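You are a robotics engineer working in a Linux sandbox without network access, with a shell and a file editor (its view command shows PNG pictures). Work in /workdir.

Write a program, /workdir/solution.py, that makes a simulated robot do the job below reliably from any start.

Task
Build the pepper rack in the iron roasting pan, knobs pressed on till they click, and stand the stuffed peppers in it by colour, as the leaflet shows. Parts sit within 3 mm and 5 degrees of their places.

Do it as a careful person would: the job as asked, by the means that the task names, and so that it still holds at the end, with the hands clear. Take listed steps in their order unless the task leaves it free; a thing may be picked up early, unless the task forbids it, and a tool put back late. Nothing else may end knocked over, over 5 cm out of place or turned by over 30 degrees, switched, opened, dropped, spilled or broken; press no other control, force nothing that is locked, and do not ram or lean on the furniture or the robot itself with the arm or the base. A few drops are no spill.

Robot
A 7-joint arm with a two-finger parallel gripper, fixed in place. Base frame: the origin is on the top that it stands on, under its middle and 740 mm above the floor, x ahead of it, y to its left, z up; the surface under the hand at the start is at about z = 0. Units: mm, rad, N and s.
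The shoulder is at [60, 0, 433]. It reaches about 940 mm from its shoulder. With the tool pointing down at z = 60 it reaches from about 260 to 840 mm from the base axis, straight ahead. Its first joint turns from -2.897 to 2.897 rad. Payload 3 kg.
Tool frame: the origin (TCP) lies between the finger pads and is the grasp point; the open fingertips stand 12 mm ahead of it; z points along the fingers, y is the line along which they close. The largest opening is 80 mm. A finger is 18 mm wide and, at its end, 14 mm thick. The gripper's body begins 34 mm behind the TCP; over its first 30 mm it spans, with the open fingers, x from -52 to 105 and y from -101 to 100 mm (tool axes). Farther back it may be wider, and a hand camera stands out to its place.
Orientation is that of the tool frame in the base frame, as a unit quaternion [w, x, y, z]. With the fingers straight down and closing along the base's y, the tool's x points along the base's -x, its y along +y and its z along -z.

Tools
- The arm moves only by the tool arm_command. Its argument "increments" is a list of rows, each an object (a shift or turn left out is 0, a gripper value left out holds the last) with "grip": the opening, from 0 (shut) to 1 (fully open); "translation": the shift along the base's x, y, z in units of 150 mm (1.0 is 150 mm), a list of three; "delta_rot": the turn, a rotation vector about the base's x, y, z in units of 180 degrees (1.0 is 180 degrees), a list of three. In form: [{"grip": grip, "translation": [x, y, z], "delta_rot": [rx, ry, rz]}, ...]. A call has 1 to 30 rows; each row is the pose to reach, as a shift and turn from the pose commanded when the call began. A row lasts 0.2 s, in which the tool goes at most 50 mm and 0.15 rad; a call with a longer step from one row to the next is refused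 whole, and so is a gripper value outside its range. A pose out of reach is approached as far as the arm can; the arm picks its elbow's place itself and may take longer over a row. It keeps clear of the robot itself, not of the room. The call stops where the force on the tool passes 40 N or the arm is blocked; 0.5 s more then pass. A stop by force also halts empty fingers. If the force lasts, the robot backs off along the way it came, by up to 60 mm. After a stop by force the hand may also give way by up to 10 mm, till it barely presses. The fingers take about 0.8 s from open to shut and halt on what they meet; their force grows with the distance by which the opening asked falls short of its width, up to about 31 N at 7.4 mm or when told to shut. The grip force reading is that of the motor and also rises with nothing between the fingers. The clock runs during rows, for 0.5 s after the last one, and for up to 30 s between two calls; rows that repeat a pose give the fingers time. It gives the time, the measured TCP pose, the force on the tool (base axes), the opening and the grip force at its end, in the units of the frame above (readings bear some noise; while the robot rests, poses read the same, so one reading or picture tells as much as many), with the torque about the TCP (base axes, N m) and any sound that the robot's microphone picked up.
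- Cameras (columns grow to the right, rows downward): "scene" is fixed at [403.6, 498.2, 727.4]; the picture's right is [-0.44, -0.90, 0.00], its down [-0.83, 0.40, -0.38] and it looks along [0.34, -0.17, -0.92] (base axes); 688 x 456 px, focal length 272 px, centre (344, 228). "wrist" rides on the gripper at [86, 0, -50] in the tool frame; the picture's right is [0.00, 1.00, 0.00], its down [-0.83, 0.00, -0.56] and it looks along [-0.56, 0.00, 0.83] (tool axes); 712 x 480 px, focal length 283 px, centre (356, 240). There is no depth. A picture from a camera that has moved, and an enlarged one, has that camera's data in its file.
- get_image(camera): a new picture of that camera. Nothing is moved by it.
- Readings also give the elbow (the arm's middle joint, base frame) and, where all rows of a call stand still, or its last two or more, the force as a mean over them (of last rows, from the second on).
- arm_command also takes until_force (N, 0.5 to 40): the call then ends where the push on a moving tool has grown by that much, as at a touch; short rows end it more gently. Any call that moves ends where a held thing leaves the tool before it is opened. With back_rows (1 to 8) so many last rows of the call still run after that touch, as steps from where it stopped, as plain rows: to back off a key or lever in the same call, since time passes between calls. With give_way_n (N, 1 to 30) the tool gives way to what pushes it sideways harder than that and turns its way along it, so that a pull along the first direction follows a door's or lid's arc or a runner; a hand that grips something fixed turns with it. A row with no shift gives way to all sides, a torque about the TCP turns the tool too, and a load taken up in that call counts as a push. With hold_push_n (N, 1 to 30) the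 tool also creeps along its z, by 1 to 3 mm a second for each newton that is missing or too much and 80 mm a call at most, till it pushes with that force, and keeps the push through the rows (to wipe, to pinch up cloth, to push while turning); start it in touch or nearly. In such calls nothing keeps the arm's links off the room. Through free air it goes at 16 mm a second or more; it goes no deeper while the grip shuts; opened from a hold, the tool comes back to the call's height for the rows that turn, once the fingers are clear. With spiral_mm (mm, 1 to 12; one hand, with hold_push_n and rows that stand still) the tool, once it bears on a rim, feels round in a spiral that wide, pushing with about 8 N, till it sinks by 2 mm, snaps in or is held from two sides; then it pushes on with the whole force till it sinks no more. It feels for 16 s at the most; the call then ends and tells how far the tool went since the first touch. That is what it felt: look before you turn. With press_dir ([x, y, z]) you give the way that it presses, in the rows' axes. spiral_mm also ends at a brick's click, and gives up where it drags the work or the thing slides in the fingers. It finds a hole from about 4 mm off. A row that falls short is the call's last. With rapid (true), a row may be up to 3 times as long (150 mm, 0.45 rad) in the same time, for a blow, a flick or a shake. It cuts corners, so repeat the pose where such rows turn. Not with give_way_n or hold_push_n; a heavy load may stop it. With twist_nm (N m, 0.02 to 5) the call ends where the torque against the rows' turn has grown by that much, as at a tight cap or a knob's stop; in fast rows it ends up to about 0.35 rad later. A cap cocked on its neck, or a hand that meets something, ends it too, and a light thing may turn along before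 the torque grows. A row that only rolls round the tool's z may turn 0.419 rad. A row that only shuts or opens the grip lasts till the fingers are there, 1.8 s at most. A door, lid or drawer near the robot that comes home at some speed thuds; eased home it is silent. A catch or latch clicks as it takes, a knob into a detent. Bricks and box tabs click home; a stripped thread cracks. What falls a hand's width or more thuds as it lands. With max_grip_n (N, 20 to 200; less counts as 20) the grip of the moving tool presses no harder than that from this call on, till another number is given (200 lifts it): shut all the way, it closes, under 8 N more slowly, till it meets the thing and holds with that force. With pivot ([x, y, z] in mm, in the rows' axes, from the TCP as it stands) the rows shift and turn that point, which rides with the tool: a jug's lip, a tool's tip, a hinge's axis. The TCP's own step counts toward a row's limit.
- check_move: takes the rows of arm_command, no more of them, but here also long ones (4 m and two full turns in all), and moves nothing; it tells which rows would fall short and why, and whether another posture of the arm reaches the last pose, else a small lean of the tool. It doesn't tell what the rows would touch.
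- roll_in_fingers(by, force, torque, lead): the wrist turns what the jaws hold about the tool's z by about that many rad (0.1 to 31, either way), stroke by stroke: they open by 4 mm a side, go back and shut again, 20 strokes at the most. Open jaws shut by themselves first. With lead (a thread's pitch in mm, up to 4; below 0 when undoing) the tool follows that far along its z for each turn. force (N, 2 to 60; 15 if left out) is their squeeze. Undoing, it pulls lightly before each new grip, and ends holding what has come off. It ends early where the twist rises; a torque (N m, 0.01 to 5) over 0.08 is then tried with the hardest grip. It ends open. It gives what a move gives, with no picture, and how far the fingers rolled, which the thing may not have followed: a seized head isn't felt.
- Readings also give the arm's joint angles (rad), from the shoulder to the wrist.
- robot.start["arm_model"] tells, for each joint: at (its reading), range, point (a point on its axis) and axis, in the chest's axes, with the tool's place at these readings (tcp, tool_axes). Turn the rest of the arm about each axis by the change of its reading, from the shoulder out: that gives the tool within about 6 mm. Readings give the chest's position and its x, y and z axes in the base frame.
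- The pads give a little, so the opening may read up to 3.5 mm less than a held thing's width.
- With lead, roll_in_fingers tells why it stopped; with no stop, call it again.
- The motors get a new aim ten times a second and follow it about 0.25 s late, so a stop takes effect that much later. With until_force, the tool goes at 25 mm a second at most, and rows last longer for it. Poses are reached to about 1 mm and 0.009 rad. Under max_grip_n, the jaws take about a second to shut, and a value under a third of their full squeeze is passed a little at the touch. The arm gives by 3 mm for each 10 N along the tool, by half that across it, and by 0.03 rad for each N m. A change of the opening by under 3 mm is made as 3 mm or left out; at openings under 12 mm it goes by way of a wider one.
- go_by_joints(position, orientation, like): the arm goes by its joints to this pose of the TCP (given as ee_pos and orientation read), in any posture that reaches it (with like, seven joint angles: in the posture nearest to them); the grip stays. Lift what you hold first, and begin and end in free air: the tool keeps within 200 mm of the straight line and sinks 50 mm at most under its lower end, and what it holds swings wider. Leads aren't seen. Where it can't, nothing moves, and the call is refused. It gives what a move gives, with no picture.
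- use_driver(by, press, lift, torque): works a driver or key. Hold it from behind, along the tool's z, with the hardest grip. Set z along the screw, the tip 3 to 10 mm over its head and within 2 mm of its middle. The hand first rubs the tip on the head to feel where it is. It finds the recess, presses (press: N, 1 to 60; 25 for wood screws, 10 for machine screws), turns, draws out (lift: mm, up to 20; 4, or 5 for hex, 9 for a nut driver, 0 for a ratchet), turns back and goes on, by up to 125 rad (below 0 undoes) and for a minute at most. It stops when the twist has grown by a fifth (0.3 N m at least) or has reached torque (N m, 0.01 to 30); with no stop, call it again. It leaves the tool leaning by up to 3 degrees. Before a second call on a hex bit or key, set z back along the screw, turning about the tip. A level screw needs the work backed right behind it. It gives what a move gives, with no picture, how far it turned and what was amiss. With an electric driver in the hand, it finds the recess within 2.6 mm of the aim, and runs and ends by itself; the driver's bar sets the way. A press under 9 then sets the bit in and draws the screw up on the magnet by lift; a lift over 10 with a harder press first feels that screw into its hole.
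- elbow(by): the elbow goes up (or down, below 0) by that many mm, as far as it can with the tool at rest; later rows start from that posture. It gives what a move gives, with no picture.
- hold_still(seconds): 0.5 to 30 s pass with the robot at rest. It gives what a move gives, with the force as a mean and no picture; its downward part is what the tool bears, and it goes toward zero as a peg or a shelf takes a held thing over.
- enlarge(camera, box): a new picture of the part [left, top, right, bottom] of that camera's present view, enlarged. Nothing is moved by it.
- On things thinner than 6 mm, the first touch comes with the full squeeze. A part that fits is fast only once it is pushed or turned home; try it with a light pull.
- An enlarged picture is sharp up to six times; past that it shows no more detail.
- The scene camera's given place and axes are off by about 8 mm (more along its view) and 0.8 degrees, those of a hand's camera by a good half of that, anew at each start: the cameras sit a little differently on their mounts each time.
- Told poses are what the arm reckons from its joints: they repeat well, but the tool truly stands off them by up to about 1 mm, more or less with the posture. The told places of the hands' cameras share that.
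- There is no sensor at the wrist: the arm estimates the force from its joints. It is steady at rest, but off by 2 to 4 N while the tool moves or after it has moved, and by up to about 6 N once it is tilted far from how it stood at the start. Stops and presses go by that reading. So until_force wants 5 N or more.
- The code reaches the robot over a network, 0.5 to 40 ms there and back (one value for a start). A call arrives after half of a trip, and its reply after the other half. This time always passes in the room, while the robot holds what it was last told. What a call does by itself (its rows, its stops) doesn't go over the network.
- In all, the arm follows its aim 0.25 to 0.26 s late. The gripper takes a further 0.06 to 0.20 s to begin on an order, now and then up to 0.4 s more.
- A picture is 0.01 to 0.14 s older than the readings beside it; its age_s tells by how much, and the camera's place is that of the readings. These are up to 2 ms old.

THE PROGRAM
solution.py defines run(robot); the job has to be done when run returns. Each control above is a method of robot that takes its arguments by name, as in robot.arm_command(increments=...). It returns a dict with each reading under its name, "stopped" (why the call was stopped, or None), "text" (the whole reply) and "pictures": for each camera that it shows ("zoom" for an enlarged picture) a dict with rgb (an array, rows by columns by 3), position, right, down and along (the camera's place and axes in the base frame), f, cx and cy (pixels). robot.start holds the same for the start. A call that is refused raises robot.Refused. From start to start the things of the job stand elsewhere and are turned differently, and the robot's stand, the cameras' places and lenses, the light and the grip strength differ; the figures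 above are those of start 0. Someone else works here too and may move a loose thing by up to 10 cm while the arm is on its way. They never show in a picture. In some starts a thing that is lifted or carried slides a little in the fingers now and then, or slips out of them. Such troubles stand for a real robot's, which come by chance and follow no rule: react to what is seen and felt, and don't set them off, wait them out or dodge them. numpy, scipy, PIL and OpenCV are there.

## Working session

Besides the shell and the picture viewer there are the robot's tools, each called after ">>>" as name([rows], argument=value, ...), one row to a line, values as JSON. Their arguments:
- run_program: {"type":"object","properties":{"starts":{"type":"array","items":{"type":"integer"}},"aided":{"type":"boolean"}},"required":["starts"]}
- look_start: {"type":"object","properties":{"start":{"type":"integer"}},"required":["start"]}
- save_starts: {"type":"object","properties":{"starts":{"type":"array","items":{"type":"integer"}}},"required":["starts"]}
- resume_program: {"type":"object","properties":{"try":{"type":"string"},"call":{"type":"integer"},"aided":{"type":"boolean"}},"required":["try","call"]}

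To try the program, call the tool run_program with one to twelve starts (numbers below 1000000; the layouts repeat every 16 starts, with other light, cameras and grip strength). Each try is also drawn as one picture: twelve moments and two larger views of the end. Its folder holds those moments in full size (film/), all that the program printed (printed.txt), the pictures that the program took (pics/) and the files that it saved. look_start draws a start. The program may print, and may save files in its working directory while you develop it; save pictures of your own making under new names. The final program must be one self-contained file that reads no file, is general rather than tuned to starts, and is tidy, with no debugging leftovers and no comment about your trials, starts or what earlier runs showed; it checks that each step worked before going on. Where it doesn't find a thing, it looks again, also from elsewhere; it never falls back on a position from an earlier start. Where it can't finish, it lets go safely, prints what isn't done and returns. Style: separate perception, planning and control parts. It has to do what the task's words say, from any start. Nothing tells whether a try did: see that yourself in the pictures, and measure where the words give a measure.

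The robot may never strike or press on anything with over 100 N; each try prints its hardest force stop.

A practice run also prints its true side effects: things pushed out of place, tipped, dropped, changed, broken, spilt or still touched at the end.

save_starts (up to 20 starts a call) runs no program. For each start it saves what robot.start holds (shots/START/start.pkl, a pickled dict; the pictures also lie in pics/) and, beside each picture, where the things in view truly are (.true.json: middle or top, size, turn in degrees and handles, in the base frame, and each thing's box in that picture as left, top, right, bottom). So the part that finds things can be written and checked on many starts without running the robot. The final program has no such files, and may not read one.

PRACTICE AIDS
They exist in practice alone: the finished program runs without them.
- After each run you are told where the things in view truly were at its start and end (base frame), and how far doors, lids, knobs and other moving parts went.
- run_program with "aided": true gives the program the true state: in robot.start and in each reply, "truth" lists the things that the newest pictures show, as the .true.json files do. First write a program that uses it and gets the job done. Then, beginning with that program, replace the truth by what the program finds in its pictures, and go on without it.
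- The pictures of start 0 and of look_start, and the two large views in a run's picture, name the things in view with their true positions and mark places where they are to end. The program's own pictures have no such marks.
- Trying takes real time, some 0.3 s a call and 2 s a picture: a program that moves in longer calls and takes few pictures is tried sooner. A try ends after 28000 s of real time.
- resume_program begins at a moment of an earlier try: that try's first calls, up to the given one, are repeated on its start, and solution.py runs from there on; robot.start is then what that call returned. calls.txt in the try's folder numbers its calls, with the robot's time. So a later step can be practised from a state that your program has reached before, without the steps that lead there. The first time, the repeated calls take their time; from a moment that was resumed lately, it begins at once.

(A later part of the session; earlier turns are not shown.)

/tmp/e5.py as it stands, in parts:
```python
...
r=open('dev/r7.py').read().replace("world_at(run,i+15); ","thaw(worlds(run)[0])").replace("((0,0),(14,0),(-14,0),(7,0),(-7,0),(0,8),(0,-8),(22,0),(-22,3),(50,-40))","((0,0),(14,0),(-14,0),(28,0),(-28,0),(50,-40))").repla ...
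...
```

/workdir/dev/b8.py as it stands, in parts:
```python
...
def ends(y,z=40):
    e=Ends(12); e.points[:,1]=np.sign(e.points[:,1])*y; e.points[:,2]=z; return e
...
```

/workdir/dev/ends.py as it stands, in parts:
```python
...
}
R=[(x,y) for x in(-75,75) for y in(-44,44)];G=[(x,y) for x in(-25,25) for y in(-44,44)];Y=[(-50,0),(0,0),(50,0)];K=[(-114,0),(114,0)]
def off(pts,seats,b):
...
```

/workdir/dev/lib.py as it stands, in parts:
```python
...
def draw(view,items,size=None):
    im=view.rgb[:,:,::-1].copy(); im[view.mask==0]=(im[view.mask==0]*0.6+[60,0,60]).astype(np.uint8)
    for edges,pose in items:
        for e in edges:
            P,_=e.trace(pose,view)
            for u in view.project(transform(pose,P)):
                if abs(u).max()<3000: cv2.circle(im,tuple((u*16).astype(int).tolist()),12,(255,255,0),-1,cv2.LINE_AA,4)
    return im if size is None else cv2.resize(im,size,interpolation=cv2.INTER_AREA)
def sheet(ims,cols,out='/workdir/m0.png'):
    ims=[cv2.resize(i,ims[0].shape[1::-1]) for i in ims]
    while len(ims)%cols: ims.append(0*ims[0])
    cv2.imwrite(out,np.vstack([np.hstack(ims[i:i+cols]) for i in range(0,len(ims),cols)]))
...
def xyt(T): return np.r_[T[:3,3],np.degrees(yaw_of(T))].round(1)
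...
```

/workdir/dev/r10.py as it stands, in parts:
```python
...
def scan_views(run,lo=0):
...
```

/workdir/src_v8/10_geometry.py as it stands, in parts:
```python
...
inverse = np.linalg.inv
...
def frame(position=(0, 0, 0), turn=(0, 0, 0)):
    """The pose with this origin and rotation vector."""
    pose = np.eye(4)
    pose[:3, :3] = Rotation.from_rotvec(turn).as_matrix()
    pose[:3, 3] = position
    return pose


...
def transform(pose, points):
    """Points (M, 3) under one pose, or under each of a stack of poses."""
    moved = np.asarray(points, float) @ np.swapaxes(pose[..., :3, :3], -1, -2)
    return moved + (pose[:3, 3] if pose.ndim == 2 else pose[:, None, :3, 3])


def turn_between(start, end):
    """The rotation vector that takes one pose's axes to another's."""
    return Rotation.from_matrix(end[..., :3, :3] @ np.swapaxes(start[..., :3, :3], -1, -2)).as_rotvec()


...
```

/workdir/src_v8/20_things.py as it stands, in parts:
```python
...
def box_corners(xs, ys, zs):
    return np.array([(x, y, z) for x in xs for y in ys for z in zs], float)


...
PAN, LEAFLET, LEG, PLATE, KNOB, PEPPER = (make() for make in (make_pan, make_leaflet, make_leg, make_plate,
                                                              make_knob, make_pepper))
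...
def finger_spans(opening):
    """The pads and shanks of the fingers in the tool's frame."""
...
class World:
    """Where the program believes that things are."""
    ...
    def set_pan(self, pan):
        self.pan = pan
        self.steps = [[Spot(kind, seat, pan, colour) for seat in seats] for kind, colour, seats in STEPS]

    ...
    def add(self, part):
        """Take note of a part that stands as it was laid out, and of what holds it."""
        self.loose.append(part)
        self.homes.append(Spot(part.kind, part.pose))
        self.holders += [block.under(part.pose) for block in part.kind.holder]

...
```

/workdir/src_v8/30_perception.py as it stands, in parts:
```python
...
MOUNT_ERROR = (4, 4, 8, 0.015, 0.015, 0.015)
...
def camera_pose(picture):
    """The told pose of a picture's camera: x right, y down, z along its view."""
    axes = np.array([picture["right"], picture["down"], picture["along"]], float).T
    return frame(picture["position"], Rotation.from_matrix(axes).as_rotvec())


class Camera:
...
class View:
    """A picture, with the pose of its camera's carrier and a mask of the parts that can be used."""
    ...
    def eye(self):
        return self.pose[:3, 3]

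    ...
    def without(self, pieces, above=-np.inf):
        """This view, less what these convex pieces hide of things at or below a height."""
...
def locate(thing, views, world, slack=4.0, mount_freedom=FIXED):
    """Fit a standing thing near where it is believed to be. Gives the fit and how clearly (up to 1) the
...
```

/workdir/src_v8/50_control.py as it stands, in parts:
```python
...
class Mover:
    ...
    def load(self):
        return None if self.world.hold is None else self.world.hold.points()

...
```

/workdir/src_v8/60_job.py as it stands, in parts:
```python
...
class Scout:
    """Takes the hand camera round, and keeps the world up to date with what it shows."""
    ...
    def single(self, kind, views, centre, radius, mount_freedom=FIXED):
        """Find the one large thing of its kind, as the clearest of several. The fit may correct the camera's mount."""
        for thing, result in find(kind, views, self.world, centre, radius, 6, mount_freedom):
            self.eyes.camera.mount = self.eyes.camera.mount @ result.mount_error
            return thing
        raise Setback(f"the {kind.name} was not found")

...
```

>>> run_program(starts=[300,301,302,303,304,305,306,307], aided=false)

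```text
start 300: the program ran to its end; ended at 568 s after 500 calls; force stops 0; side effects: none; picture: runs/035_start300/film.png
truly, at the start (base frame, mm): iron roasting pan middle [336.0, -136.0, 10.0], turned -132.0 degrees; rack leg middle [114.0, -220.0, 38.0], turned -135.0 degrees; rack leg middle [64.0, -269.0, 38.0], turned -135.0 degrees; holed plate middle [146.0, -400.0, 29.0], turned -135.0 degrees; stuffed pepper middle [515.0, 190.0, 40.0], turned -135.0 degrees; stuffed pepper middle [515.0, 111.0, 40.0], turned -135.0 degrees; stuffed pepper middle [436.0, 32.0, 40.0], turned -135.0 degrees; stuffed pepper middle [515.0, 32.0, 40.0], turned -135.0 degrees; stuffed pepper middle [476.0, 151.0, 40.0], turned -135.0 degrees; stuffed pepper middle [397.0, 71.0, 40.0], turned -135.0 degrees; stuffed pepper middle [595.0, 111.0, 40.0], turned -135.0 degrees; stuffed pepper middle [476.0, 71.0, 40.0], turned -135.0 degrees; stuffed pepper middle [436.0, 111.0, 40.0], turned -135.0 degrees; stuffed pepper middle [555.0, 151.0, 40.0], turned -135.0 degrees; stuffed pepper middle [476.0, -8.0, 40.0], turned -135.0 degrees; wooden knob middle [45.0, -323.0, 24.0], turned 47.0 degrees
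truly, at the end (base frame, mm): iron roasting pan middle [336.0, -136.0, 10.0], turned -132.0 degrees; rack leg middle [261.0, -221.0, 35.0], turned -132.0 degrees; holed plate middle [336.0, -137.0, 52.0], turned -132.0 degrees; stuffed pepper middle [319.0, -221.0, 40.0], turned 153.0 degrees; stuffed pepper middle [253.0, -162.0, 40.0], turned 168.0 degrees; stuffed pepper middle [420.0, -109.0, 40.0], turned -177.0 degrees; stuffed pepper middle [353.0, -51.0, 40.0], turned -162.0 degrees; stuffed pepper middle [353.0, -183.0, 40.0], turned -177.0 degrees; stuffed pepper middle [287.0, -125.0, 40.0], turned -177.0 degrees; stuffed pepper middle [320.0, -89.0, 40.0], turned 168.0 degrees; stuffed pepper middle [384.0, -147.0, 40.0], turned -177.0 degrees; stuffed pepper middle [369.0, -98.0, 40.0], turned -147.0 degrees; stuffed pepper middle [336.0, -137.0, 40.0], turned -131.0 degrees; stuffed pepper middle [303.0, -174.0, 40.0], turned -177.0 degrees; wooden knob middle [261.0, -221.0, 64.0], turned 110.0 degrees; wooden knob middle [412.0, -51.0, 64.0], turned 107.0 degrees
The rack is built and the peppers stand in it.

start 301: the program ran to its end; ended at 621 s after 510 calls; force stops 0; side effects: none; picture: runs/035_start301/film.png
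truly, at the start (base frame, mm): iron roasting pan middle [534.0, 135.0, 10.0], turned -131.0 degrees; rack leg middle [361.0, 28.0, 38.0], turned -135.0 degrees; rack leg middle [312.0, -22.0, 38.0], turned -135.0 degrees; holed plate middle [393.0, -153.0, 29.0], turned -135.0 degrees; stuffed pepper middle [763.0, 438.0, 40.0], turned -135.0 degrees; stuffed pepper middle [763.0, 358.0, 40.0], turned -135.0 degrees; stuffed pepper middle [684.0, 279.0, 40.0], turned -135.0 degrees; stuffed pepper middle [763.0, 279.0, 40.0], turned -135.0 degrees; stuffed pepper middle [723.0, 398.0, 40.0], turned -135.0 degrees; stuffed pepper middle [644.0, 319.0, 40.0], turned -135.0 degrees; stuffed pepper middle [842.0, 358.0, 40.0], turned -135.0 degrees; stuffed pepper middle [723.0, 319.0, 40.0], turned -135.0 degrees; stuffed pepper middle [684.0, 358.0, 40.0], turned -135.0 degrees; stuffed pepper middle [803.0, 398.0, 40.0], turned -135.0 degrees; stuffed pepper middle [723.0, 240.0, 40.0], turned -135.0 degrees; wooden knob middle [291.0, -68.0, 24.0], turned -179.0 degrees
truly, at the end (base frame, mm): iron roasting pan middle [534.0, 135.0, 10.0], turned -131.0 degrees; holed plate middle [534.0, 135.0, 52.0], turned -131.0 degrees; stuffed pepper middle [616.0, 163.0, 40.0], turned 19.0 degrees; stuffed pepper middle [518.0, 49.0, 40.0], turned -101.0 degrees; stuffed pepper middle [549.0, 220.0, 40.0], turned 154.0 degrees; stuffed pepper middle [451.0, 107.0, 40.0], turned 169.0 degrees; stuffed pepper middle [584.0, 125.0, 40.0], turned -176.0 degrees; stuffed pepper middle [551.0, 87.0, 40.0], turned -176.0 degrees; stuffed pepper middle [484.0, 144.0, 40.0], turned 154.0 degrees; stuffed pepper middle [517.0, 182.0, 40.0], turned -176.0 degrees; stuffed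 pepper middle [565.0, 172.0, 40.0], turned -130.0 degrees; stuffed pepper middle [532.0, 135.0, 40.0], turned 64.0 degrees; stuffed pepper middle [501.0, 97.0, 40.0], turned -116.0 degrees; wooden knob middle [608.0, 221.0, 64.0], turned 124.0 degrees; wooden knob middle [459.0, 48.0, 64.0], turned 131.0 degrees; rack leaflet middle [789.0, -20.0, 133.0], turned -130.0 degrees
The rack is built and the peppers stand in it.

start 302: the program ran to its end; ended at 592 s after 518 calls; force stops 0; side effects: none; picture: runs/035_start302/film.png
truly, at the start (base frame, mm): iron roasting pan middle [281.0, -91.0, 10.0], turned -130.0 degrees; rack leg middle [114.0, -220.0, 38.0], turned -135.0 degrees; rack leg middle [64.0, -269.0, 38.0], turned -135.0 degrees; holed plate middle [146.0, -400.0, 29.0], turned -135.0 degrees; stuffed pepper middle [516.0, 190.0, 40.0], turned -135.0 degrees; stuffed pepper middle [516.0, 111.0, 40.0], turned -135.0 degrees; stuffed pepper middle [436.0, 32.0, 40.0], turned -135.0 degrees; stuffed pepper middle [515.0, 32.0, 40.0], turned -135.0 degrees; stuffed pepper middle [476.0, 151.0, 40.0], turned -135.0 degrees; stuffed pepper middle [397.0, 71.0, 40.0], turned -135.0 degrees; stuffed pepper middle [595.0, 111.0, 40.0], turned -135.0 degrees; stuffed pepper middle [476.0, 71.0, 40.0], turned -135.0 degrees; stuffed pepper middle [436.0, 111.0, 40.0], turned -135.0 degrees; stuffed pepper middle [555.0, 150.0, 40.0], turned -135.0 degrees; stuffed pepper middle [476.0, -8.0, 40.0], turned -135.0 degrees; wooden knob middle [15.0, -319.0, 24.0], turned 45.0 degrees
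truly, at the end (base frame, mm): iron roasting pan middle [281.0, -91.0, 10.0], turned -130.0 degrees; rack leg middle [207.0, -178.0, 35.0], turned -130.0 degrees; holed plate middle [281.0, -90.0, 52.0], turned -131.0 degrees; stuffed pepper middle [200.0, -119.0, 40.0], turned 155.0 degrees; stuffed pepper middle [296.0, -4.0, 40.0], turned 170.0 degrees; stuffed pepper middle [363.0, -62.0, 40.0], turned -161.0 degrees; stuffed pepper middle [266.0, -176.0, 40.0], turned -176.0 degrees; stuffed pepper middle [331.0, -100.0, 40.0], turned -160.0 degrees; stuffed pepper middle [299.0, -138.0, 40.0], turned -161.0 degrees; stuffed pepper middle [264.0, -42.0, 40.0], turned 170.0 degrees; stuffed pepper middle [232.0, -80.0, 40.0], turned -160.0 degrees; stuffed pepper middle [314.0, -52.0, 40.0], turned -131.0 degrees; stuffed pepper middle [249.0, -129.0, 40.0], turned -176.0 degrees; stuffed pepper middle [281.0, -90.0, 40.0], turned -130.0 degrees; wooden knob middle [355.0, -4.0, 64.0], turned 156.0 degrees; wooden knob middle [207.0, -178.0, 64.0], turned -142.0 degrees
The rack is built and the peppers stand in it.

start 303: the program ran to its end; ended at 628 s after 550 calls; force stops 0; side effects: none; picture: runs/035_start303/film.png
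truly, at the start (base frame, mm): iron roasting pan middle [264.0, 178.0, 10.0], turned -89.0 degrees; rack leg middle [215.0, -27.0, 38.0], turned -89.0 degrees; rack leg middle [216.0, -97.0, 38.0], turned -89.0 degrees; holed plate middle [366.0, -129.0, 29.0], turned -89.0 degrees; stuffed pepper middle [230.0, 549.0, 40.0], turned -90.0 degrees; stuffed pepper middle [286.0, 493.0, 40.0], turned -90.0 degrees; stuffed pepper middle [286.0, 381.0, 40.0], turned -90.0 degrees; stuffed pepper middle [342.0, 437.0, 40.0], turned -90.0 degrees; stuffed pepper middle [230.0, 493.0, 40.0], turned -90.0 degrees; stuffed pepper middle [230.0, 381.0, 40.0], turned -90.0 degrees; stuffed pepper middle [342.0, 549.0, 40.0], turned -90.0 degrees; stuffed pepper middle [286.0, 437.0, 40.0], turned -90.0 degrees; stuffed pepper middle [230.0, 437.0, 40.0], turned -90.0 degrees; stuffed pepper middle [286.0, 549.0, 40.0], turned -90.0 degrees; stuffed pepper middle [342.0, 381.0, 40.0], turned -90.0 degrees; wooden knob middle [245.0, -170.0, 24.0], turned 1.0 degrees
truly, at the end (base frame, mm): iron roasting pan middle [264.0, 178.0, 10.0], turned -89.0 degrees; rack leg middle [266.0, 64.0, 35.0], turned -89.0 degrees; holed plate middle [265.0, 179.0, 52.0], turned -89.0 degrees; stuffed pepper middle [221.0, 103.0, 40.0], turned -165.0 degrees; stuffed pepper middle [307.0, 253.0, 40.0], turned -149.0 degrees; stuffed pepper middle [220.0, 253.0, 40.0], turned -149.0 degrees; stuffed pepper middle [309.0, 103.0, 40.0], turned -149.0 degrees; stuffed pepper middle [309.0, 154.0, 40.0], turned -119.0 degrees; stuffed pepper middle [308.0, 204.0, 40.0], turned -119.0 degrees; stuffed pepper middle [221.0, 153.0, 40.0], turned -149.0 degrees; stuffed pepper middle [220.0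, 202.0, 40.0], turned -134.0 degrees; stuffed pepper middle [265.0, 229.0, 40.0], turned -89.0 degrees; stuffed pepper middle [265.0, 179.0, 40.0], turned -89.0 degrees; stuffed pepper middle [266.0, 129.0, 40.0], turned -104.0 degrees; wooden knob middle [266.0, 64.0, 64.0], turned 62.0 degrees; wooden knob middle [263.0, 293.0, 64.0], turned -74.0 degrees
The rack is built and the peppers stand in it.

start 304: the program ran to its end; ended at 668 s after 543 calls; force stops 0; side effects: none; picture: runs/035_start304/film.png
truly, at the start (base frame, mm): iron roasting pan middle [543.0, 153.0, 10.0], turned -136.0 degrees; rack leg middle [361.0, 28.0, 38.0], turned -135.0 degrees; rack leg middle [312.0, -22.0, 38.0], turned -135.0 degrees; holed plate middle [393.0, -153.0, 29.0], turned -135.0 degrees; stuffed pepper middle [763.0, 438.0, 40.0], turned -135.0 degrees; stuffed pepper middle [763.0, 358.0, 40.0], turned -135.0 degrees; stuffed pepper middle [684.0, 279.0, 40.0], turned -135.0 degrees; stuffed pepper middle [763.0, 279.0, 40.0], turned -135.0 degrees; stuffed pepper middle [723.0, 398.0, 40.0], turned -135.0 degrees; stuffed pepper middle [644.0, 319.0, 40.0], turned -135.0 degrees; stuffed pepper middle [842.0, 358.0, 40.0], turned -135.0 degrees; stuffed pepper middle [723.0, 319.0, 40.0], turned -135.0 degrees; stuffed pepper middle [684.0, 358.0, 40.0], turned -135.0 degrees; stuffed pepper middle [803.0, 398.0, 40.0], turned -135.0 degrees; stuffed pepper middle [723.0, 240.0, 40.0], turned -135.0 degrees; wooden knob middle [275.0, -76.0, 24.0], turned -110.0 degrees
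truly, at the end (base frame, mm): iron roasting pan middle [543.0, 153.0, 10.0], turned -136.0 degrees; holed plate middle [543.0, 153.0, 52.0], turned -136.0 degrees; stuffed pepper middle [627.0, 173.0, 40.0], turned 14.0 degrees; stuffed pepper middle [566.0, 236.0, 40.0], turned -106.0 degrees; stuffed pepper middle [519.0, 69.0, 40.0], turned 149.0 degrees; stuffed pepper middle [459.0, 132.0, 40.0], turned 165.0 degrees; stuffed pepper middle [591.0, 138.0, 40.0], turned 176.0 degrees; stuffed pepper middle [531.0, 202.0, 40.0], turned 179.0 degrees; stuffed pepper middle [494.0, 167.0, 40.0], turned -31.0 degrees; stuffed pepper middle [555.0, 104.0, 40.0], turned -1.0 degrees; stuffed pepper middle [578.0, 188.0, 40.0], turned -135.0 degrees; stuffed pepper middle [507.0, 118.0, 40.0], turned 58.0 degrees; stuffed pepper middle [543.0, 153.0, 40.0], turned -121.0 degrees; wooden knob middle [461.0, 73.0, 64.0], turned -82.0 degrees; wooden knob middle [625.0, 231.0, 64.0], turned -120.0 degrees; rack leaflet middle [788.0, -7.0, 133.0], turned -125.0 degrees
Setback: the hand camera could not be calibrated on the plate.
The rack is built and the peppers stand in it.

start 305: the program ran to its end; ended at 587 s after 508 calls; force stops 0; side effects: none; picture: runs/035_start305/film.png
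truly, at the start (base frame, mm): iron roasting pan middle [278.0, -95.0, 10.0], turned -137.0 degrees; rack leg middle [114.0, -220.0, 38.0], turned -135.0 degrees; rack leg middle [64.0, -269.0, 38.0], turned -135.0 degrees; holed plate middle [146.0, -400.0, 29.0], turned -135.0 degrees; stuffed pepper middle [516.0, 190.0, 40.0], turned -135.0 degrees; stuffed pepper middle [516.0, 111.0, 40.0], turned -135.0 degrees; stuffed pepper middle [436.0, 32.0, 40.0], turned -135.0 degrees; stuffed pepper middle [515.0, 32.0, 40.0], turned -135.0 degrees; stuffed pepper middle [476.0, 151.0, 40.0], turned -135.0 degrees; stuffed pepper middle [397.0, 71.0, 40.0], turned -135.0 degrees; stuffed pepper middle [595.0, 111.0, 40.0], turned -135.0 degrees; stuffed pepper middle [476.0, 71.0, 40.0], turned -135.0 degrees; stuffed pepper middle [436.0, 111.0, 40.0], turned -135.0 degrees; stuffed pepper middle [555.0, 150.0, 40.0], turned -135.0 degrees; stuffed pepper middle [476.0, -8.0, 40.0], turned -135.0 degrees; wooden knob middle [28.0, -337.0, 24.0], turned 25.0 degrees
truly, at the end (base frame, mm): iron roasting pan middle [278.0, -95.0, 10.0], turned -137.0 degrees; rack leg middle [195.0, -173.0, 35.0], turned -137.0 degrees; holed plate middle [278.0, -95.0, 52.0], turned -137.0 degrees; stuffed pepper middle [363.0, -76.0, 40.0], turned 163.0 degrees; stuffed pepper middle [194.0, -114.0, 40.0], turned 164.0 degrees; stuffed pepper middle [254.0, -179.0, 40.0], turned 178.0 degrees; stuffed pepper middle [302.0, -12.0, 40.0], turned 178.0 degrees; stuffed pepper middle [326.0, -110.0, 40.0], turned 178.0 degrees; stuffed pepper middle [291.0, -145.0, 40.0], turned -167.0 degrees; stuffed pepper middle [266.0, -46.0, 40.0], turned 164.0 degrees; stuffed pepper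 middle [230.0, -80.0, 40.0], turned -167.0 degrees; stuffed pepper middle [314.0, -61.0, 40.0], turned -136.0 degrees; stuffed pepper middle [242.0, -130.0, 40.0], turned -166.0 degrees; stuffed pepper middle [278.0, -95.0, 40.0], turned -137.0 degrees; wooden knob middle [361.0, -17.0, 64.0], turned 114.0 degrees; wooden knob middle [195.0, -173.0, 64.0], turned -148.0 degrees
The rack is built and the peppers stand in it.

start 306: the program ran to its end; ended at 694 s after 571 calls; force stops 0; side effects: none; picture: runs/035_start306/film.png
truly, at the start (base frame, mm): iron roasting pan middle [396.0, 0.0, 10.0], turned -141.0 degrees; rack leg middle [217.0, -113.0, 38.0], turned -138.0 degrees; rack leg middle [165.0, -160.0, 38.0], turned -138.0 degrees; holed plate middle [239.0, -295.0, 29.0], turned -138.0 degrees; stuffed pepper middle [622.0, 296.0, 40.0], turned -135.0 degrees; stuffed pepper middle [622.0, 217.0, 40.0], turned -135.0 degrees; stuffed pepper middle [542.0, 138.0, 40.0], turned -135.0 degrees; stuffed pepper middle [622.0, 138.0, 40.0], turned -135.0 degrees; stuffed pepper middle [582.0, 257.0, 40.0], turned -135.0 degrees; stuffed pepper middle [503.0, 177.0, 40.0], turned -135.0 degrees; stuffed pepper middle [701.0, 217.0, 40.0], turned -135.0 degrees; stuffed pepper middle [582.0, 177.0, 40.0], turned -135.0 degrees; stuffed pepper middle [542.0, 217.0, 40.0], turned -135.0 degrees; stuffed pepper middle [661.0, 257.0, 40.0], turned -135.0 degrees; stuffed pepper middle [582.0, 98.0, 40.0], turned -135.0 degrees; wooden knob middle [105.0, -225.0, 24.0], turned -76.0 degrees
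truly, at the end (base frame, mm): iron roasting pan middle [396.0, 0.0, 10.0], turned -141.0 degrees; rack leg middle [307.0, -71.0, 35.0], turned -141.0 degrees; holed plate middle [396.0, 0.0, 52.0], turned -141.0 degrees; stuffed pepper middle [310.0, -12.0, 40.0], turned 143.0 degrees; stuffed pepper middle [481.0, 13.0, 40.0], turned -21.0 degrees; stuffed pepper middle [428.0, 81.0, 40.0], turned 159.0 degrees; stuffed pepper middle [365.0, -81.0, 40.0], turned 159.0 degrees; stuffed pepper middle [404.0, -50.0, 40.0], turned 173.0 degrees; stuffed pepper middle [445.0, -19.0, 40.0], turned 173.0 degrees; stuffed pepper middle [349.0, 19.0, 40.0], turned 159.0 degrees; stuffed pepper middle [389.0, 50.0, 40.0], turned 174.0 degrees; stuffed pepper middle [397.0, 0.0, 40.0], turned -142.0 degrees; stuffed pepper middle [434.0, 31.0, 40.0], turned -127.0 degrees; stuffed pepper middle [357.0, -31.0, 40.0], turned -142.0 degrees; wooden knob middle [307.0, -71.0, 64.0], turned -23.0 degrees; wooden knob middle [485.0, 71.0, 64.0], turned 33.0 degrees
The rack is built and the peppers stand in it.

start 307: the program ran to its end; ended at 582 s after 515 calls; force stops 0; side effects: none; picture: runs/035_start307/film.png
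truly, at the start (base frame, mm): iron roasting pan middle [373.0, -78.0, 10.0], turned 135.0 degrees; rack leg middle [136.0, -172.0, 38.0], turned -135.0 degrees; rack leg middle [86.0, -222.0, 38.0], turned -135.0 degrees; holed plate middle [167.0, -353.0, 29.0], turned -135.0 degrees; stuffed pepper middle [551.0, 226.0, 40.0], turned -135.0 degrees; stuffed pepper middle [551.0, 146.0, 40.0], turned -135.0 degrees; stuffed pepper middle [472.0, 67.0, 40.0], turned -135.0 degrees; stuffed pepper middle [551.0, 67.0, 40.0], turned -135.0 degrees; stuffed pepper middle [511.0, 186.0, 40.0], turned -135.0 degrees; stuffed pepper middle [432.0, 107.0, 40.0], turned -135.0 degrees; stuffed pepper middle [630.0, 146.0, 40.0], turned -135.0 degrees; stuffed pepper middle [511.0, 107.0, 40.0], turned -135.0 degrees; stuffed pepper middle [472.0, 146.0, 40.0], turned -135.0 degrees; stuffed pepper middle [590.0, 186.0, 40.0], turned -135.0 degrees; stuffed pepper middle [511.0, 28.0, 40.0], turned -135.0 degrees; wooden knob middle [37.0, -271.0, 24.0], turned 45.0 degrees
truly, at the end (base frame, mm): iron roasting pan middle [373.0, -78.0, 10.0], turned 135.0 degrees; holed plate middle [372.0, -77.0, 52.0], turned -46.0 degrees; stuffed pepper middle [288.0, -54.0, 40.0], turned -120.0 degrees; stuffed pepper middle [351.0, 8.0, 40.0], turned -106.0 degrees; stuffed pepper middle [394.0, -161.0, 40.0], turned -105.0 degrees; stuffed pepper middle [455.0, -99.0, 40.0], turned -105.0 degrees; stuffed pepper middle [421.0, -63.0, 40.0], turned -91.0 degrees; stuffed pepper middle [386.0, -28.0, 40.0], turned -91.0 degrees; stuffed pepper middle [323.0, -89.0, 40.0], turned -105.0 degrees; stuffed pepper middle [359.0, -126.0, 40.0], turned -105.0 degrees; stuffed pepper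 middle [407.0, -113.0, 40.0], turned -151.0 degrees; stuffed pepper middle [372.0, -77.0, 40.0], turned -151.0 degrees; stuffed pepper middle [337.0, -42.0, 40.0], turned -150.0 degrees; wooden knob middle [293.0, 4.0, 64.0], turned 90.0 degrees; wooden knob middle [452.0, -159.0, 64.0], turned 134.0 degrees; rack leaflet middle [495.0, -315.0, 133.0], turned -134.0 degrees
The rack is built and the peppers stand in it.
```

```bash
cd /workdir && cat > dev/ends35.txt <<'EOF'
300:("336 -136 -132","336 -137 -132","319 -221 253 -162 420 -109 353 -51 353 -183 287 -125 320 -89 384 -147 369 -98 336 -137 303 -174","261 -221 412 -51"),
301:("534 135 -131","534 135 -131","616 163 518 49 549 220 451 107 584 125 551 87 484 144 517 182 565 172 532 135 501 97","608 221 459 48"),
302:("281 -91 -130","281 -90 -131","200 -119 296 -4 363 -62 266 -176 331 -100 299 -138 264 -42 232 -80 314 -52 249 -129 281 -90","355 -4 207 -178"),
303:("264 178 -89","265 179 -89","221 103 307 253 220 253 309 103 309 154 308 204 221 153 220 202 265 229 265 179 266 129","266 64 263 293"),
304:("543 153 -136","543 153 -136","627 173 566 236 519 69 459 132 591 138 531 202 494 167 555 104 578 188 507 118 543 153","461 73 625 231"),
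305:("278 -95 -137","278 -95 -137","363 -76 194 -114 254 -179 302 -12 326 -110 291 -145 266 -46 230 -80 314 -61 242 -130 278 -95","361 -17 195 -173"),
306:("396 0 -141","396 0 -141","310 -12 481 13 428 81 365 -81 404 -50 445 -19 349 19 389 50 397 0 434 31 357 -31","307 -71 485 71"),
307:("373 -78 135","372 -77 -46","288 -54 351 8 394 -161 455 -99 421 -63 386 -28 323 -89 359 -126 407 -113 372 -77 337 -42","293 4 452 -159"),
EOF
cat > dev/ends2.py <<'EOF'
import sys
src=open('/workdir/dev/ends.py').read()
exec(src[:src.index('E={')]+'E={'+open(sys.argv[1]).read()+'}\n'+src[src.index('R=[(x,y)'):])
EOF
python dev/ends2.py dev/ends35.txt
cat > dev/r12.py <<'EOF'
__name__='x'; exec(open('/workdir/dev/r10.py').read())
def wrist_views(run,cam,lo,hi):
    d=f'/workdir/runs/{run}/pics/'; out=[]
    for f in sorted(glob.glob(d+'*_wrist.png'))[1+lo:1+hi]:
        p=json.load(open(f[:-3]+'json')); p['rgb']=cv2.imread(f)[:,:,::-1].copy(); tool=camera_pose(p)@inverse(M0)
        out.append(View(p,cam,tool).without([transform(tool,box_corners(*s)) for s in finger_spans(80)]))
    return out
for run in sorted(os.path.basename(p) for a in sys.argv[1:] for p in glob.glob(f'/workdir/runs/{a}')):
    views,cam=scan_views(run); M0=cam.mount.copy(); w=World()
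    class E: camera=cam
    class M: arm=None
    s=Scout(E,M,None,w); w.set_pan(s.single(PAN,views,(250,0),620,MOUNT_ERROR)); e1=inverse(M0)@cam.mount
    pl=s.single(PLATE,views,w.pan.middle,520,MOUNT_ERROR); e2=inverse(M0)@cam.mount; w.add(pl)
    near=wrist_views(run,cam,8,13); r,_=locate(pl,near+views,w,9,MOUNT_ERROR); e3=e2@r.mount_error
    g=lambda e:np.r_[e[:3,3],np.degrees(turn_between(np.eye(4),e))].round(1)
    print(run[9:],'sup %.2f'%r.support,xyt(w.pan.pose),xyt(pl.pose),xyt(r.pose),'\n   ',g(e1),g(e2),g(e3),flush=True)
    if len(sys.argv)==2 and '*' not in sys.argv[1]:
        cam.mount=cam.mount@r.mount_error; sheet([draw(v,[(PLATE.edges,r.pose)],(400,270)) for v in near+views[:1]],3)
EOF
OMP_NUM_THREADS=1 python dev/r12.py 035_start304 2>&1 | tail -4 | cut -c1-200
```

```text
300 plate 1.0 knobs 1.3 peppers vs pan 1.4 vs plate 2.3
301 plate 0.0 knobs 1.0 peppers vs pan 2.0 vs plate 2.0
302 plate 1.0 knobs 0.8 peppers vs pan 2.0 vs plate 1.9
303 plate 1.4 knobs 1.4 peppers vs pan 2.1 vs plate 2.2
304 plate 0.0 knobs 1.2 peppers vs pan 1.0 vs plate 1.0
305 plate 0.0 knobs 0.5 peppers vs pan 1.5 vs plate 1.5
306 plate 0.0 knobs 0.8 peppers vs pan 2.0 vs plate 2.0
307 plate 1.4 knobs 1.7 peppers vs pan 2.7 vs plate 1.6
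304 sup 0.99 [ 542.5  151.9    0.  -136.3] [ 394.4 -152.8   22.  -135.1] [ 394.2 -152.3   22.  -135. ] 
    [-2.9 -5.9 -1.1  0.3  0.2  0.6] [-2.3 -4.  -0.7  0.5  0.1  0.4] [-2.6 -3.6 -0.3  0.6  0.2  0.4]
```

View /workdir/m0.png

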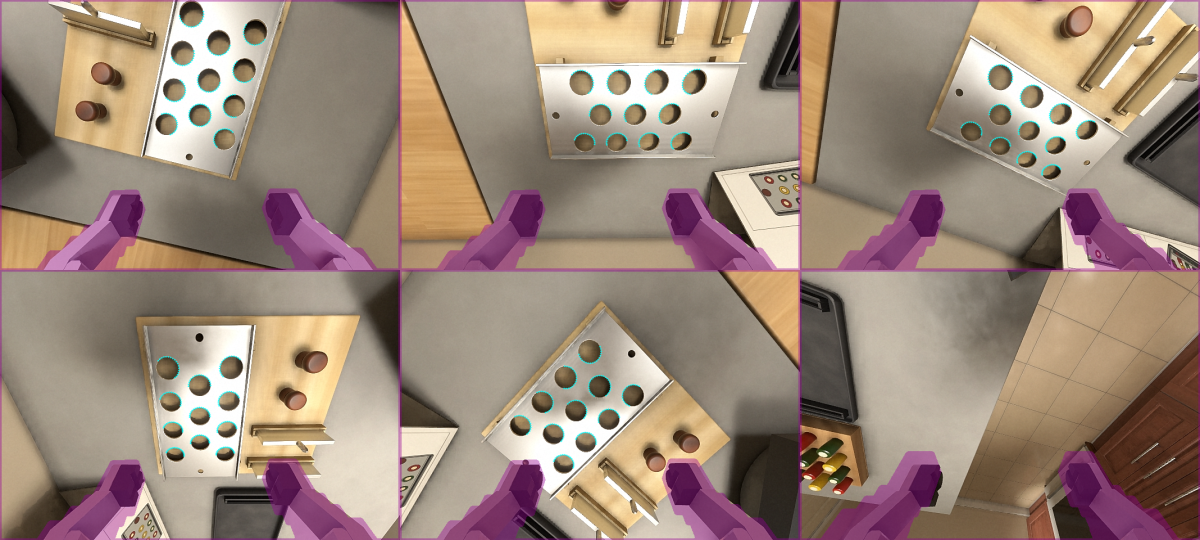

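```bash
cd /workdir && sed -i 's/e2=inverse(M0)@cam.mount; w.add(pl)/e2=inverse(M0)@cam.mount; w.leaflet=s.single(LEAFLET,views,w.pan.middle,340); w.add(pl)/; s/print(run\[9:\],/print(run[9:],xyt(w.leaflet.pose),/' dev/r12.py && OMP_NUM_THREADS=1 python dev/r12.py 035_start304 2>&1 | tail -4 | cut -c1-200; sed -n 15,48p runs/035_start304/calls.txt | awk '{printf "%s:%s:%s ",$1,$2,substr($4,1,5)}'; cat runs/035_start304/pics/000_wrist.json | cut -c1-300
```

```text
304 [ 711.8   49.4    0.  -125.2] sup 0.99 [ 542.5  151.9    0.  -136.3] [ 394.4 -152.8   22.  -135.1] [ 394.2 -152.3   22.  -135. ] 
    [-2.9 -5.9 -1.1  0.3  0.2  0.6] [-2.3 -4.  -0.7  0.5  0.1  0.4] [-2.6 -3.6 -0.3  0.6  0.2  0.4]
15:17.2:arm_c 16:17.2:get_i 17:33.5:check 18:36.2:arm_c 19:37.8:go_by 20:37.8:check 21:41.1:arm_c 22:43.4:go_by 23:43.4:get_i 24:43.4:check 25:46.1:arm_c 26:46.1:get_i 27:46.2:check 28:47.7:arm_c 29:47.7:get_i 30:47.8:check 31:50.0:arm_c 32:50.1:get_i 33:50.1:check 34:52.2:arm_c 35:52.2:get_i 36:56.2:arm_c 37:59.5:arm_c 38:59.5:get_i 39:61.4:arm_c 40:61.4:get_i 41:63.3:arm_c 42:63.3:get_i 43:65.4:arm_c 44:65.4:get_i 45:67.0:arm_c 46:67.0:get_i 47:68.9:arm_c 48:68.9:get_i {"position": [144.3, 365.0, 327.8], "right": [0.0006, 1.0, 0.0003], "down": [0.8262, -0.0007, 0.5633], "along": [0.5633, -0.0001, -0.8262], "f": 282.8, "cx": 356.0, "cy": 240.0, "age_s": 0.039}
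```

>>> save_starts(starts=[304])

```text
shots/304: start.pkl, pics/000_scene.true.json, pics/000_wrist.true.json
```

```bash
cd /workdir && cat > dev/r13.py <<'EOF'
exec(open('/workdir/dev/lib.py').read())
def load(run,mount,cam,lo,hi,rng=None):
    out=[]
    for f in sorted(glob.glob(f'/workdir/runs/{run}/pics/*_wrist.png'))[1+lo:1+hi]:
        p=json.load(open(f[:-3]+'json')); p['rgb']=cv2.imread(f)[:,:,::-1].copy(); tool=camera_pose(p)@inverse(mount)
        if rng is not None: tool[:3,3]+=rng.normal(0,0.06,3)
        out.append(View(p,cam,tool).without([transform(tool,box_corners(*s)) for s in finger_spans(80.2)]))
    return out
if __name__=='__main__':
  s=pickle.load(open('/workdir/shots/304/start.pkl','rb'))
  M0=inverse(frame(s['ee_pos'],Rotation.from_matrix(np.transpose(s['arm_model']['tool_axes'])).as_rotvec()))@camera_pose(s['pictures']['wrist'])
  print(M0[:3,3])
  for seed in map(int,sys.argv[1:]):
    rng=np.random.default_rng(seed); cam=Camera(M0.copy()); views=load('035_start304',M0,cam,0,8,rng); w=World()
    class E: camera=cam
    class M: arm=None
    sc=Scout(E,M,None,w); w.set_pan(sc.single(PAN,views,(250,0),620,MOUNT_ERROR)); e1=inverse(M0)@cam.mount
    pl=sc.single(PLATE,views,w.pan.middle,520,MOUNT_ERROR); e2=inverse(M0)@cam.mount; w.add(pl)
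    near=load('035_start304',M0,cam,8,13,rng); r,_=locate(pl,near+views,w,9,MOUNT_ERROR); e3=e2@r.mount_error
    g=lambda e:np.r_[e[:3,3],np.degrees(turn_between(np.eye(4),e))].round(1)
    print('sup %.2f'%r.support,xyt(w.pan.pose),xyt(pl.pose),g(e1),g(e2),g(e3),flush=True)
EOF
(OMP_NUM_THREADS=1 python dev/r13.py 0 1 2 3 4 > /tmp/a.txt 2>&1 & OMP_NUM_THREADS=1 python dev/r13.py 5 6 7 8 9 > /tmp/b.txt 2>&1; wait); cat /tmp/a.txt /tmp/b.txt | tr -s ' ' | cut -c1-190
```

```text
[ 85.4 0.49 -50.7 ]
sup 0.99 [ 542.5 151.8 0. -136.3] [ 394.3 -152.6 22. -135.1] [-3. -5.7 -1.1 0.4 0.2 0.6] [-2.3 -4.2 -0.7 0.4 0.1 0.4] [-2.7 -3.6 -0.3 0.6 0.2 0.4]
sup 0.99 [ 542.4 152.1 0. -136.3] [ 394.4 -152.7 22. -135.1] [-2.9 -6.1 -1.1 0.3 0.2 0.5] [-2.3 -4. -0.6 0.5 0.1 0.4] [-2.5 -3.8 -0.3 0.6 0.1 0.4]
sup 0.99 [ 542.4 152.3 0. -136.3] [ 394.3 -152.7 22. -135.1] [-2.9 -6.2 -1.1 0.3 0.2 0.5] [-2.3 -3.9 -0.6 0.5 0.1 0.4] [-2.5 -3.7 -0.3 0.6 0.1 0.4]
sup 0.99 [ 544.7 152. 0. -136.2] [ 394.3 -152.7 22. -135.1] [-3.5 -4.9 -0.5 0.3 0. 0.5] [-2.3 -4.4 -0.6 0.4 0.1 0.4] [-2.7 -3.8 -0.3 0.6 0.2 0.4]
sup 0.99 [ 544.6 151.8 0. -136.2] [ 394.4 -152.7 22. -135.1] [-3.4 -5.1 -0.5 0.3 0. 0.5] [-2.2 -4. -0.6 0.5 0.1 0.4] [-2.6 -3.6 -0.2 0.6 0.2 0.4]
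[ 85.4 0.49 -50.7 ]
sup 0.99 [ 544.8 152. 0. -136.2] [ 394.5 -152.8 22. -135.1] [-3.5 -4.9 -0.6 0.3 0. 0.5] [-2.1 -4. -0.8 0.4 0.1 0.4] [-2.5 -3.6 -0.4 0.6 0.1 0.4]
sup 0.99 [ 542.5 151.8 0. -136.3] [ 394.3 -152.7 22. -135.1] [-3. -5.5 -1. 0.4 0.1 0.6] [-2.5 -4.1 -0.7 0.5 0.1 0.4] [-2.6 -3.6 -0.3 0.6 0.2 0.4]
sup 0.99 [ 542.4 151.9 0. -136.3] [ 394.3 -152.7 22. -135.1] [-2.9 -5.7 -1. 0.4 0.2 0.5] [-2.3 -3.9 -0.6 0.5 0.1 0.4] [-2.6 -3.6 -0.3 0.6 0.1 0.4]
sup 0.99 [ 542.5 151.8 0. -136.3] [ 394.4 -152.8 22. -135.1] [-2.8 -5.5 -1. 0.4 0.1 0.6] [-2.4 -4. -0.6 0.5 0.1 0.4] [-2.5 -3.8 -0.3 0.5 0.1 0.4]
sup 0.99 [ 542.5 152. 0. -136.3] [ 394.4 -152.9 22. -135.1] [-3. -5.6 -1.1 0.4 0.2 0.5] [-2.3 -3.8 -0.7 0.5 0.1 0.4] [-2.5 -3.6 -0.3 0.6 0.1 0.4]
```

```bash
cd /workdir; md5sum solution.py; wc -l solution.py; cat dev/ends2.py | head -80; head -c 1500 dev/ends35.txt; ls | head -60
```

```text
83103679ee330897b555feec68a41f33  solution.py
2062 solution.py
import sys
src=open('/workdir/dev/ends.py').read()
exec(src[:src.index('E={')]+'E={'+open(sys.argv[1]).read()+'}\n'+src[src.index('R=[(x,y)'):])
300:("336 -136 -132","336 -137 -132","319 -221 253 -162 420 -109 353 -51 353 -183 287 -125 320 -89 384 -147 369 -98 336 -137 303 -174","261 -221 412 -51"),
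301:("534 135 -131","534 135 -131","616 163 518 49 549 220 451 107 584 125 551 87 484 144 517 182 565 172 532 135 501 97","608 221 459 48"),
302:("281 -91 -130","281 -90 -131","200 -119 296 -4 363 -62 266 -176 331 -100 299 -138 264 -42 232 -80 314 -52 249 -129 281 -90","355 -4 207 -178"),
303:("264 178 -89","265 179 -89","221 103 307 253 220 253 309 103 309 154 308 204 221 153 220 202 265 229 265 179 266 129","266 64 263 293"),
304:("543 153 -136","543 153 -136","627 173 566 236 519 69 459 132 591 138 531 202 494 167 555 104 578 188 507 118 543 153","461 73 625 231"),
305:("278 -95 -137","278 -95 -137","363 -76 194 -114 254 -179 302 -12 326 -110 291 -145 266 -46 230 -80 314 -61 242 -130 278 -95","361 -17 195 -173"),
306:("396 0 -141","396 0 -141","310 -12 481 13 428 81 365 -81 404 -50 445 -19 349 19 389 50 397 0 434 31 357 -31","307 -71 485 71"),
307:("373 -78 135","372 -77 -46","288 -54 351 8 394 -161 455 -99 421 -63 386 -28 323 -89 359 -126 407 -113 372 -77 337 -42","293 4 452 -159"),
__pycache__
dev
m0.png
m1.png
m2.png
m3.png
mk.sh
mont.py
pics
runs
shots
solution.py
src
src_v1
src_v2
src_v3
src_v4
src_v5
src_v6
src_v7
src_v8
start0
```

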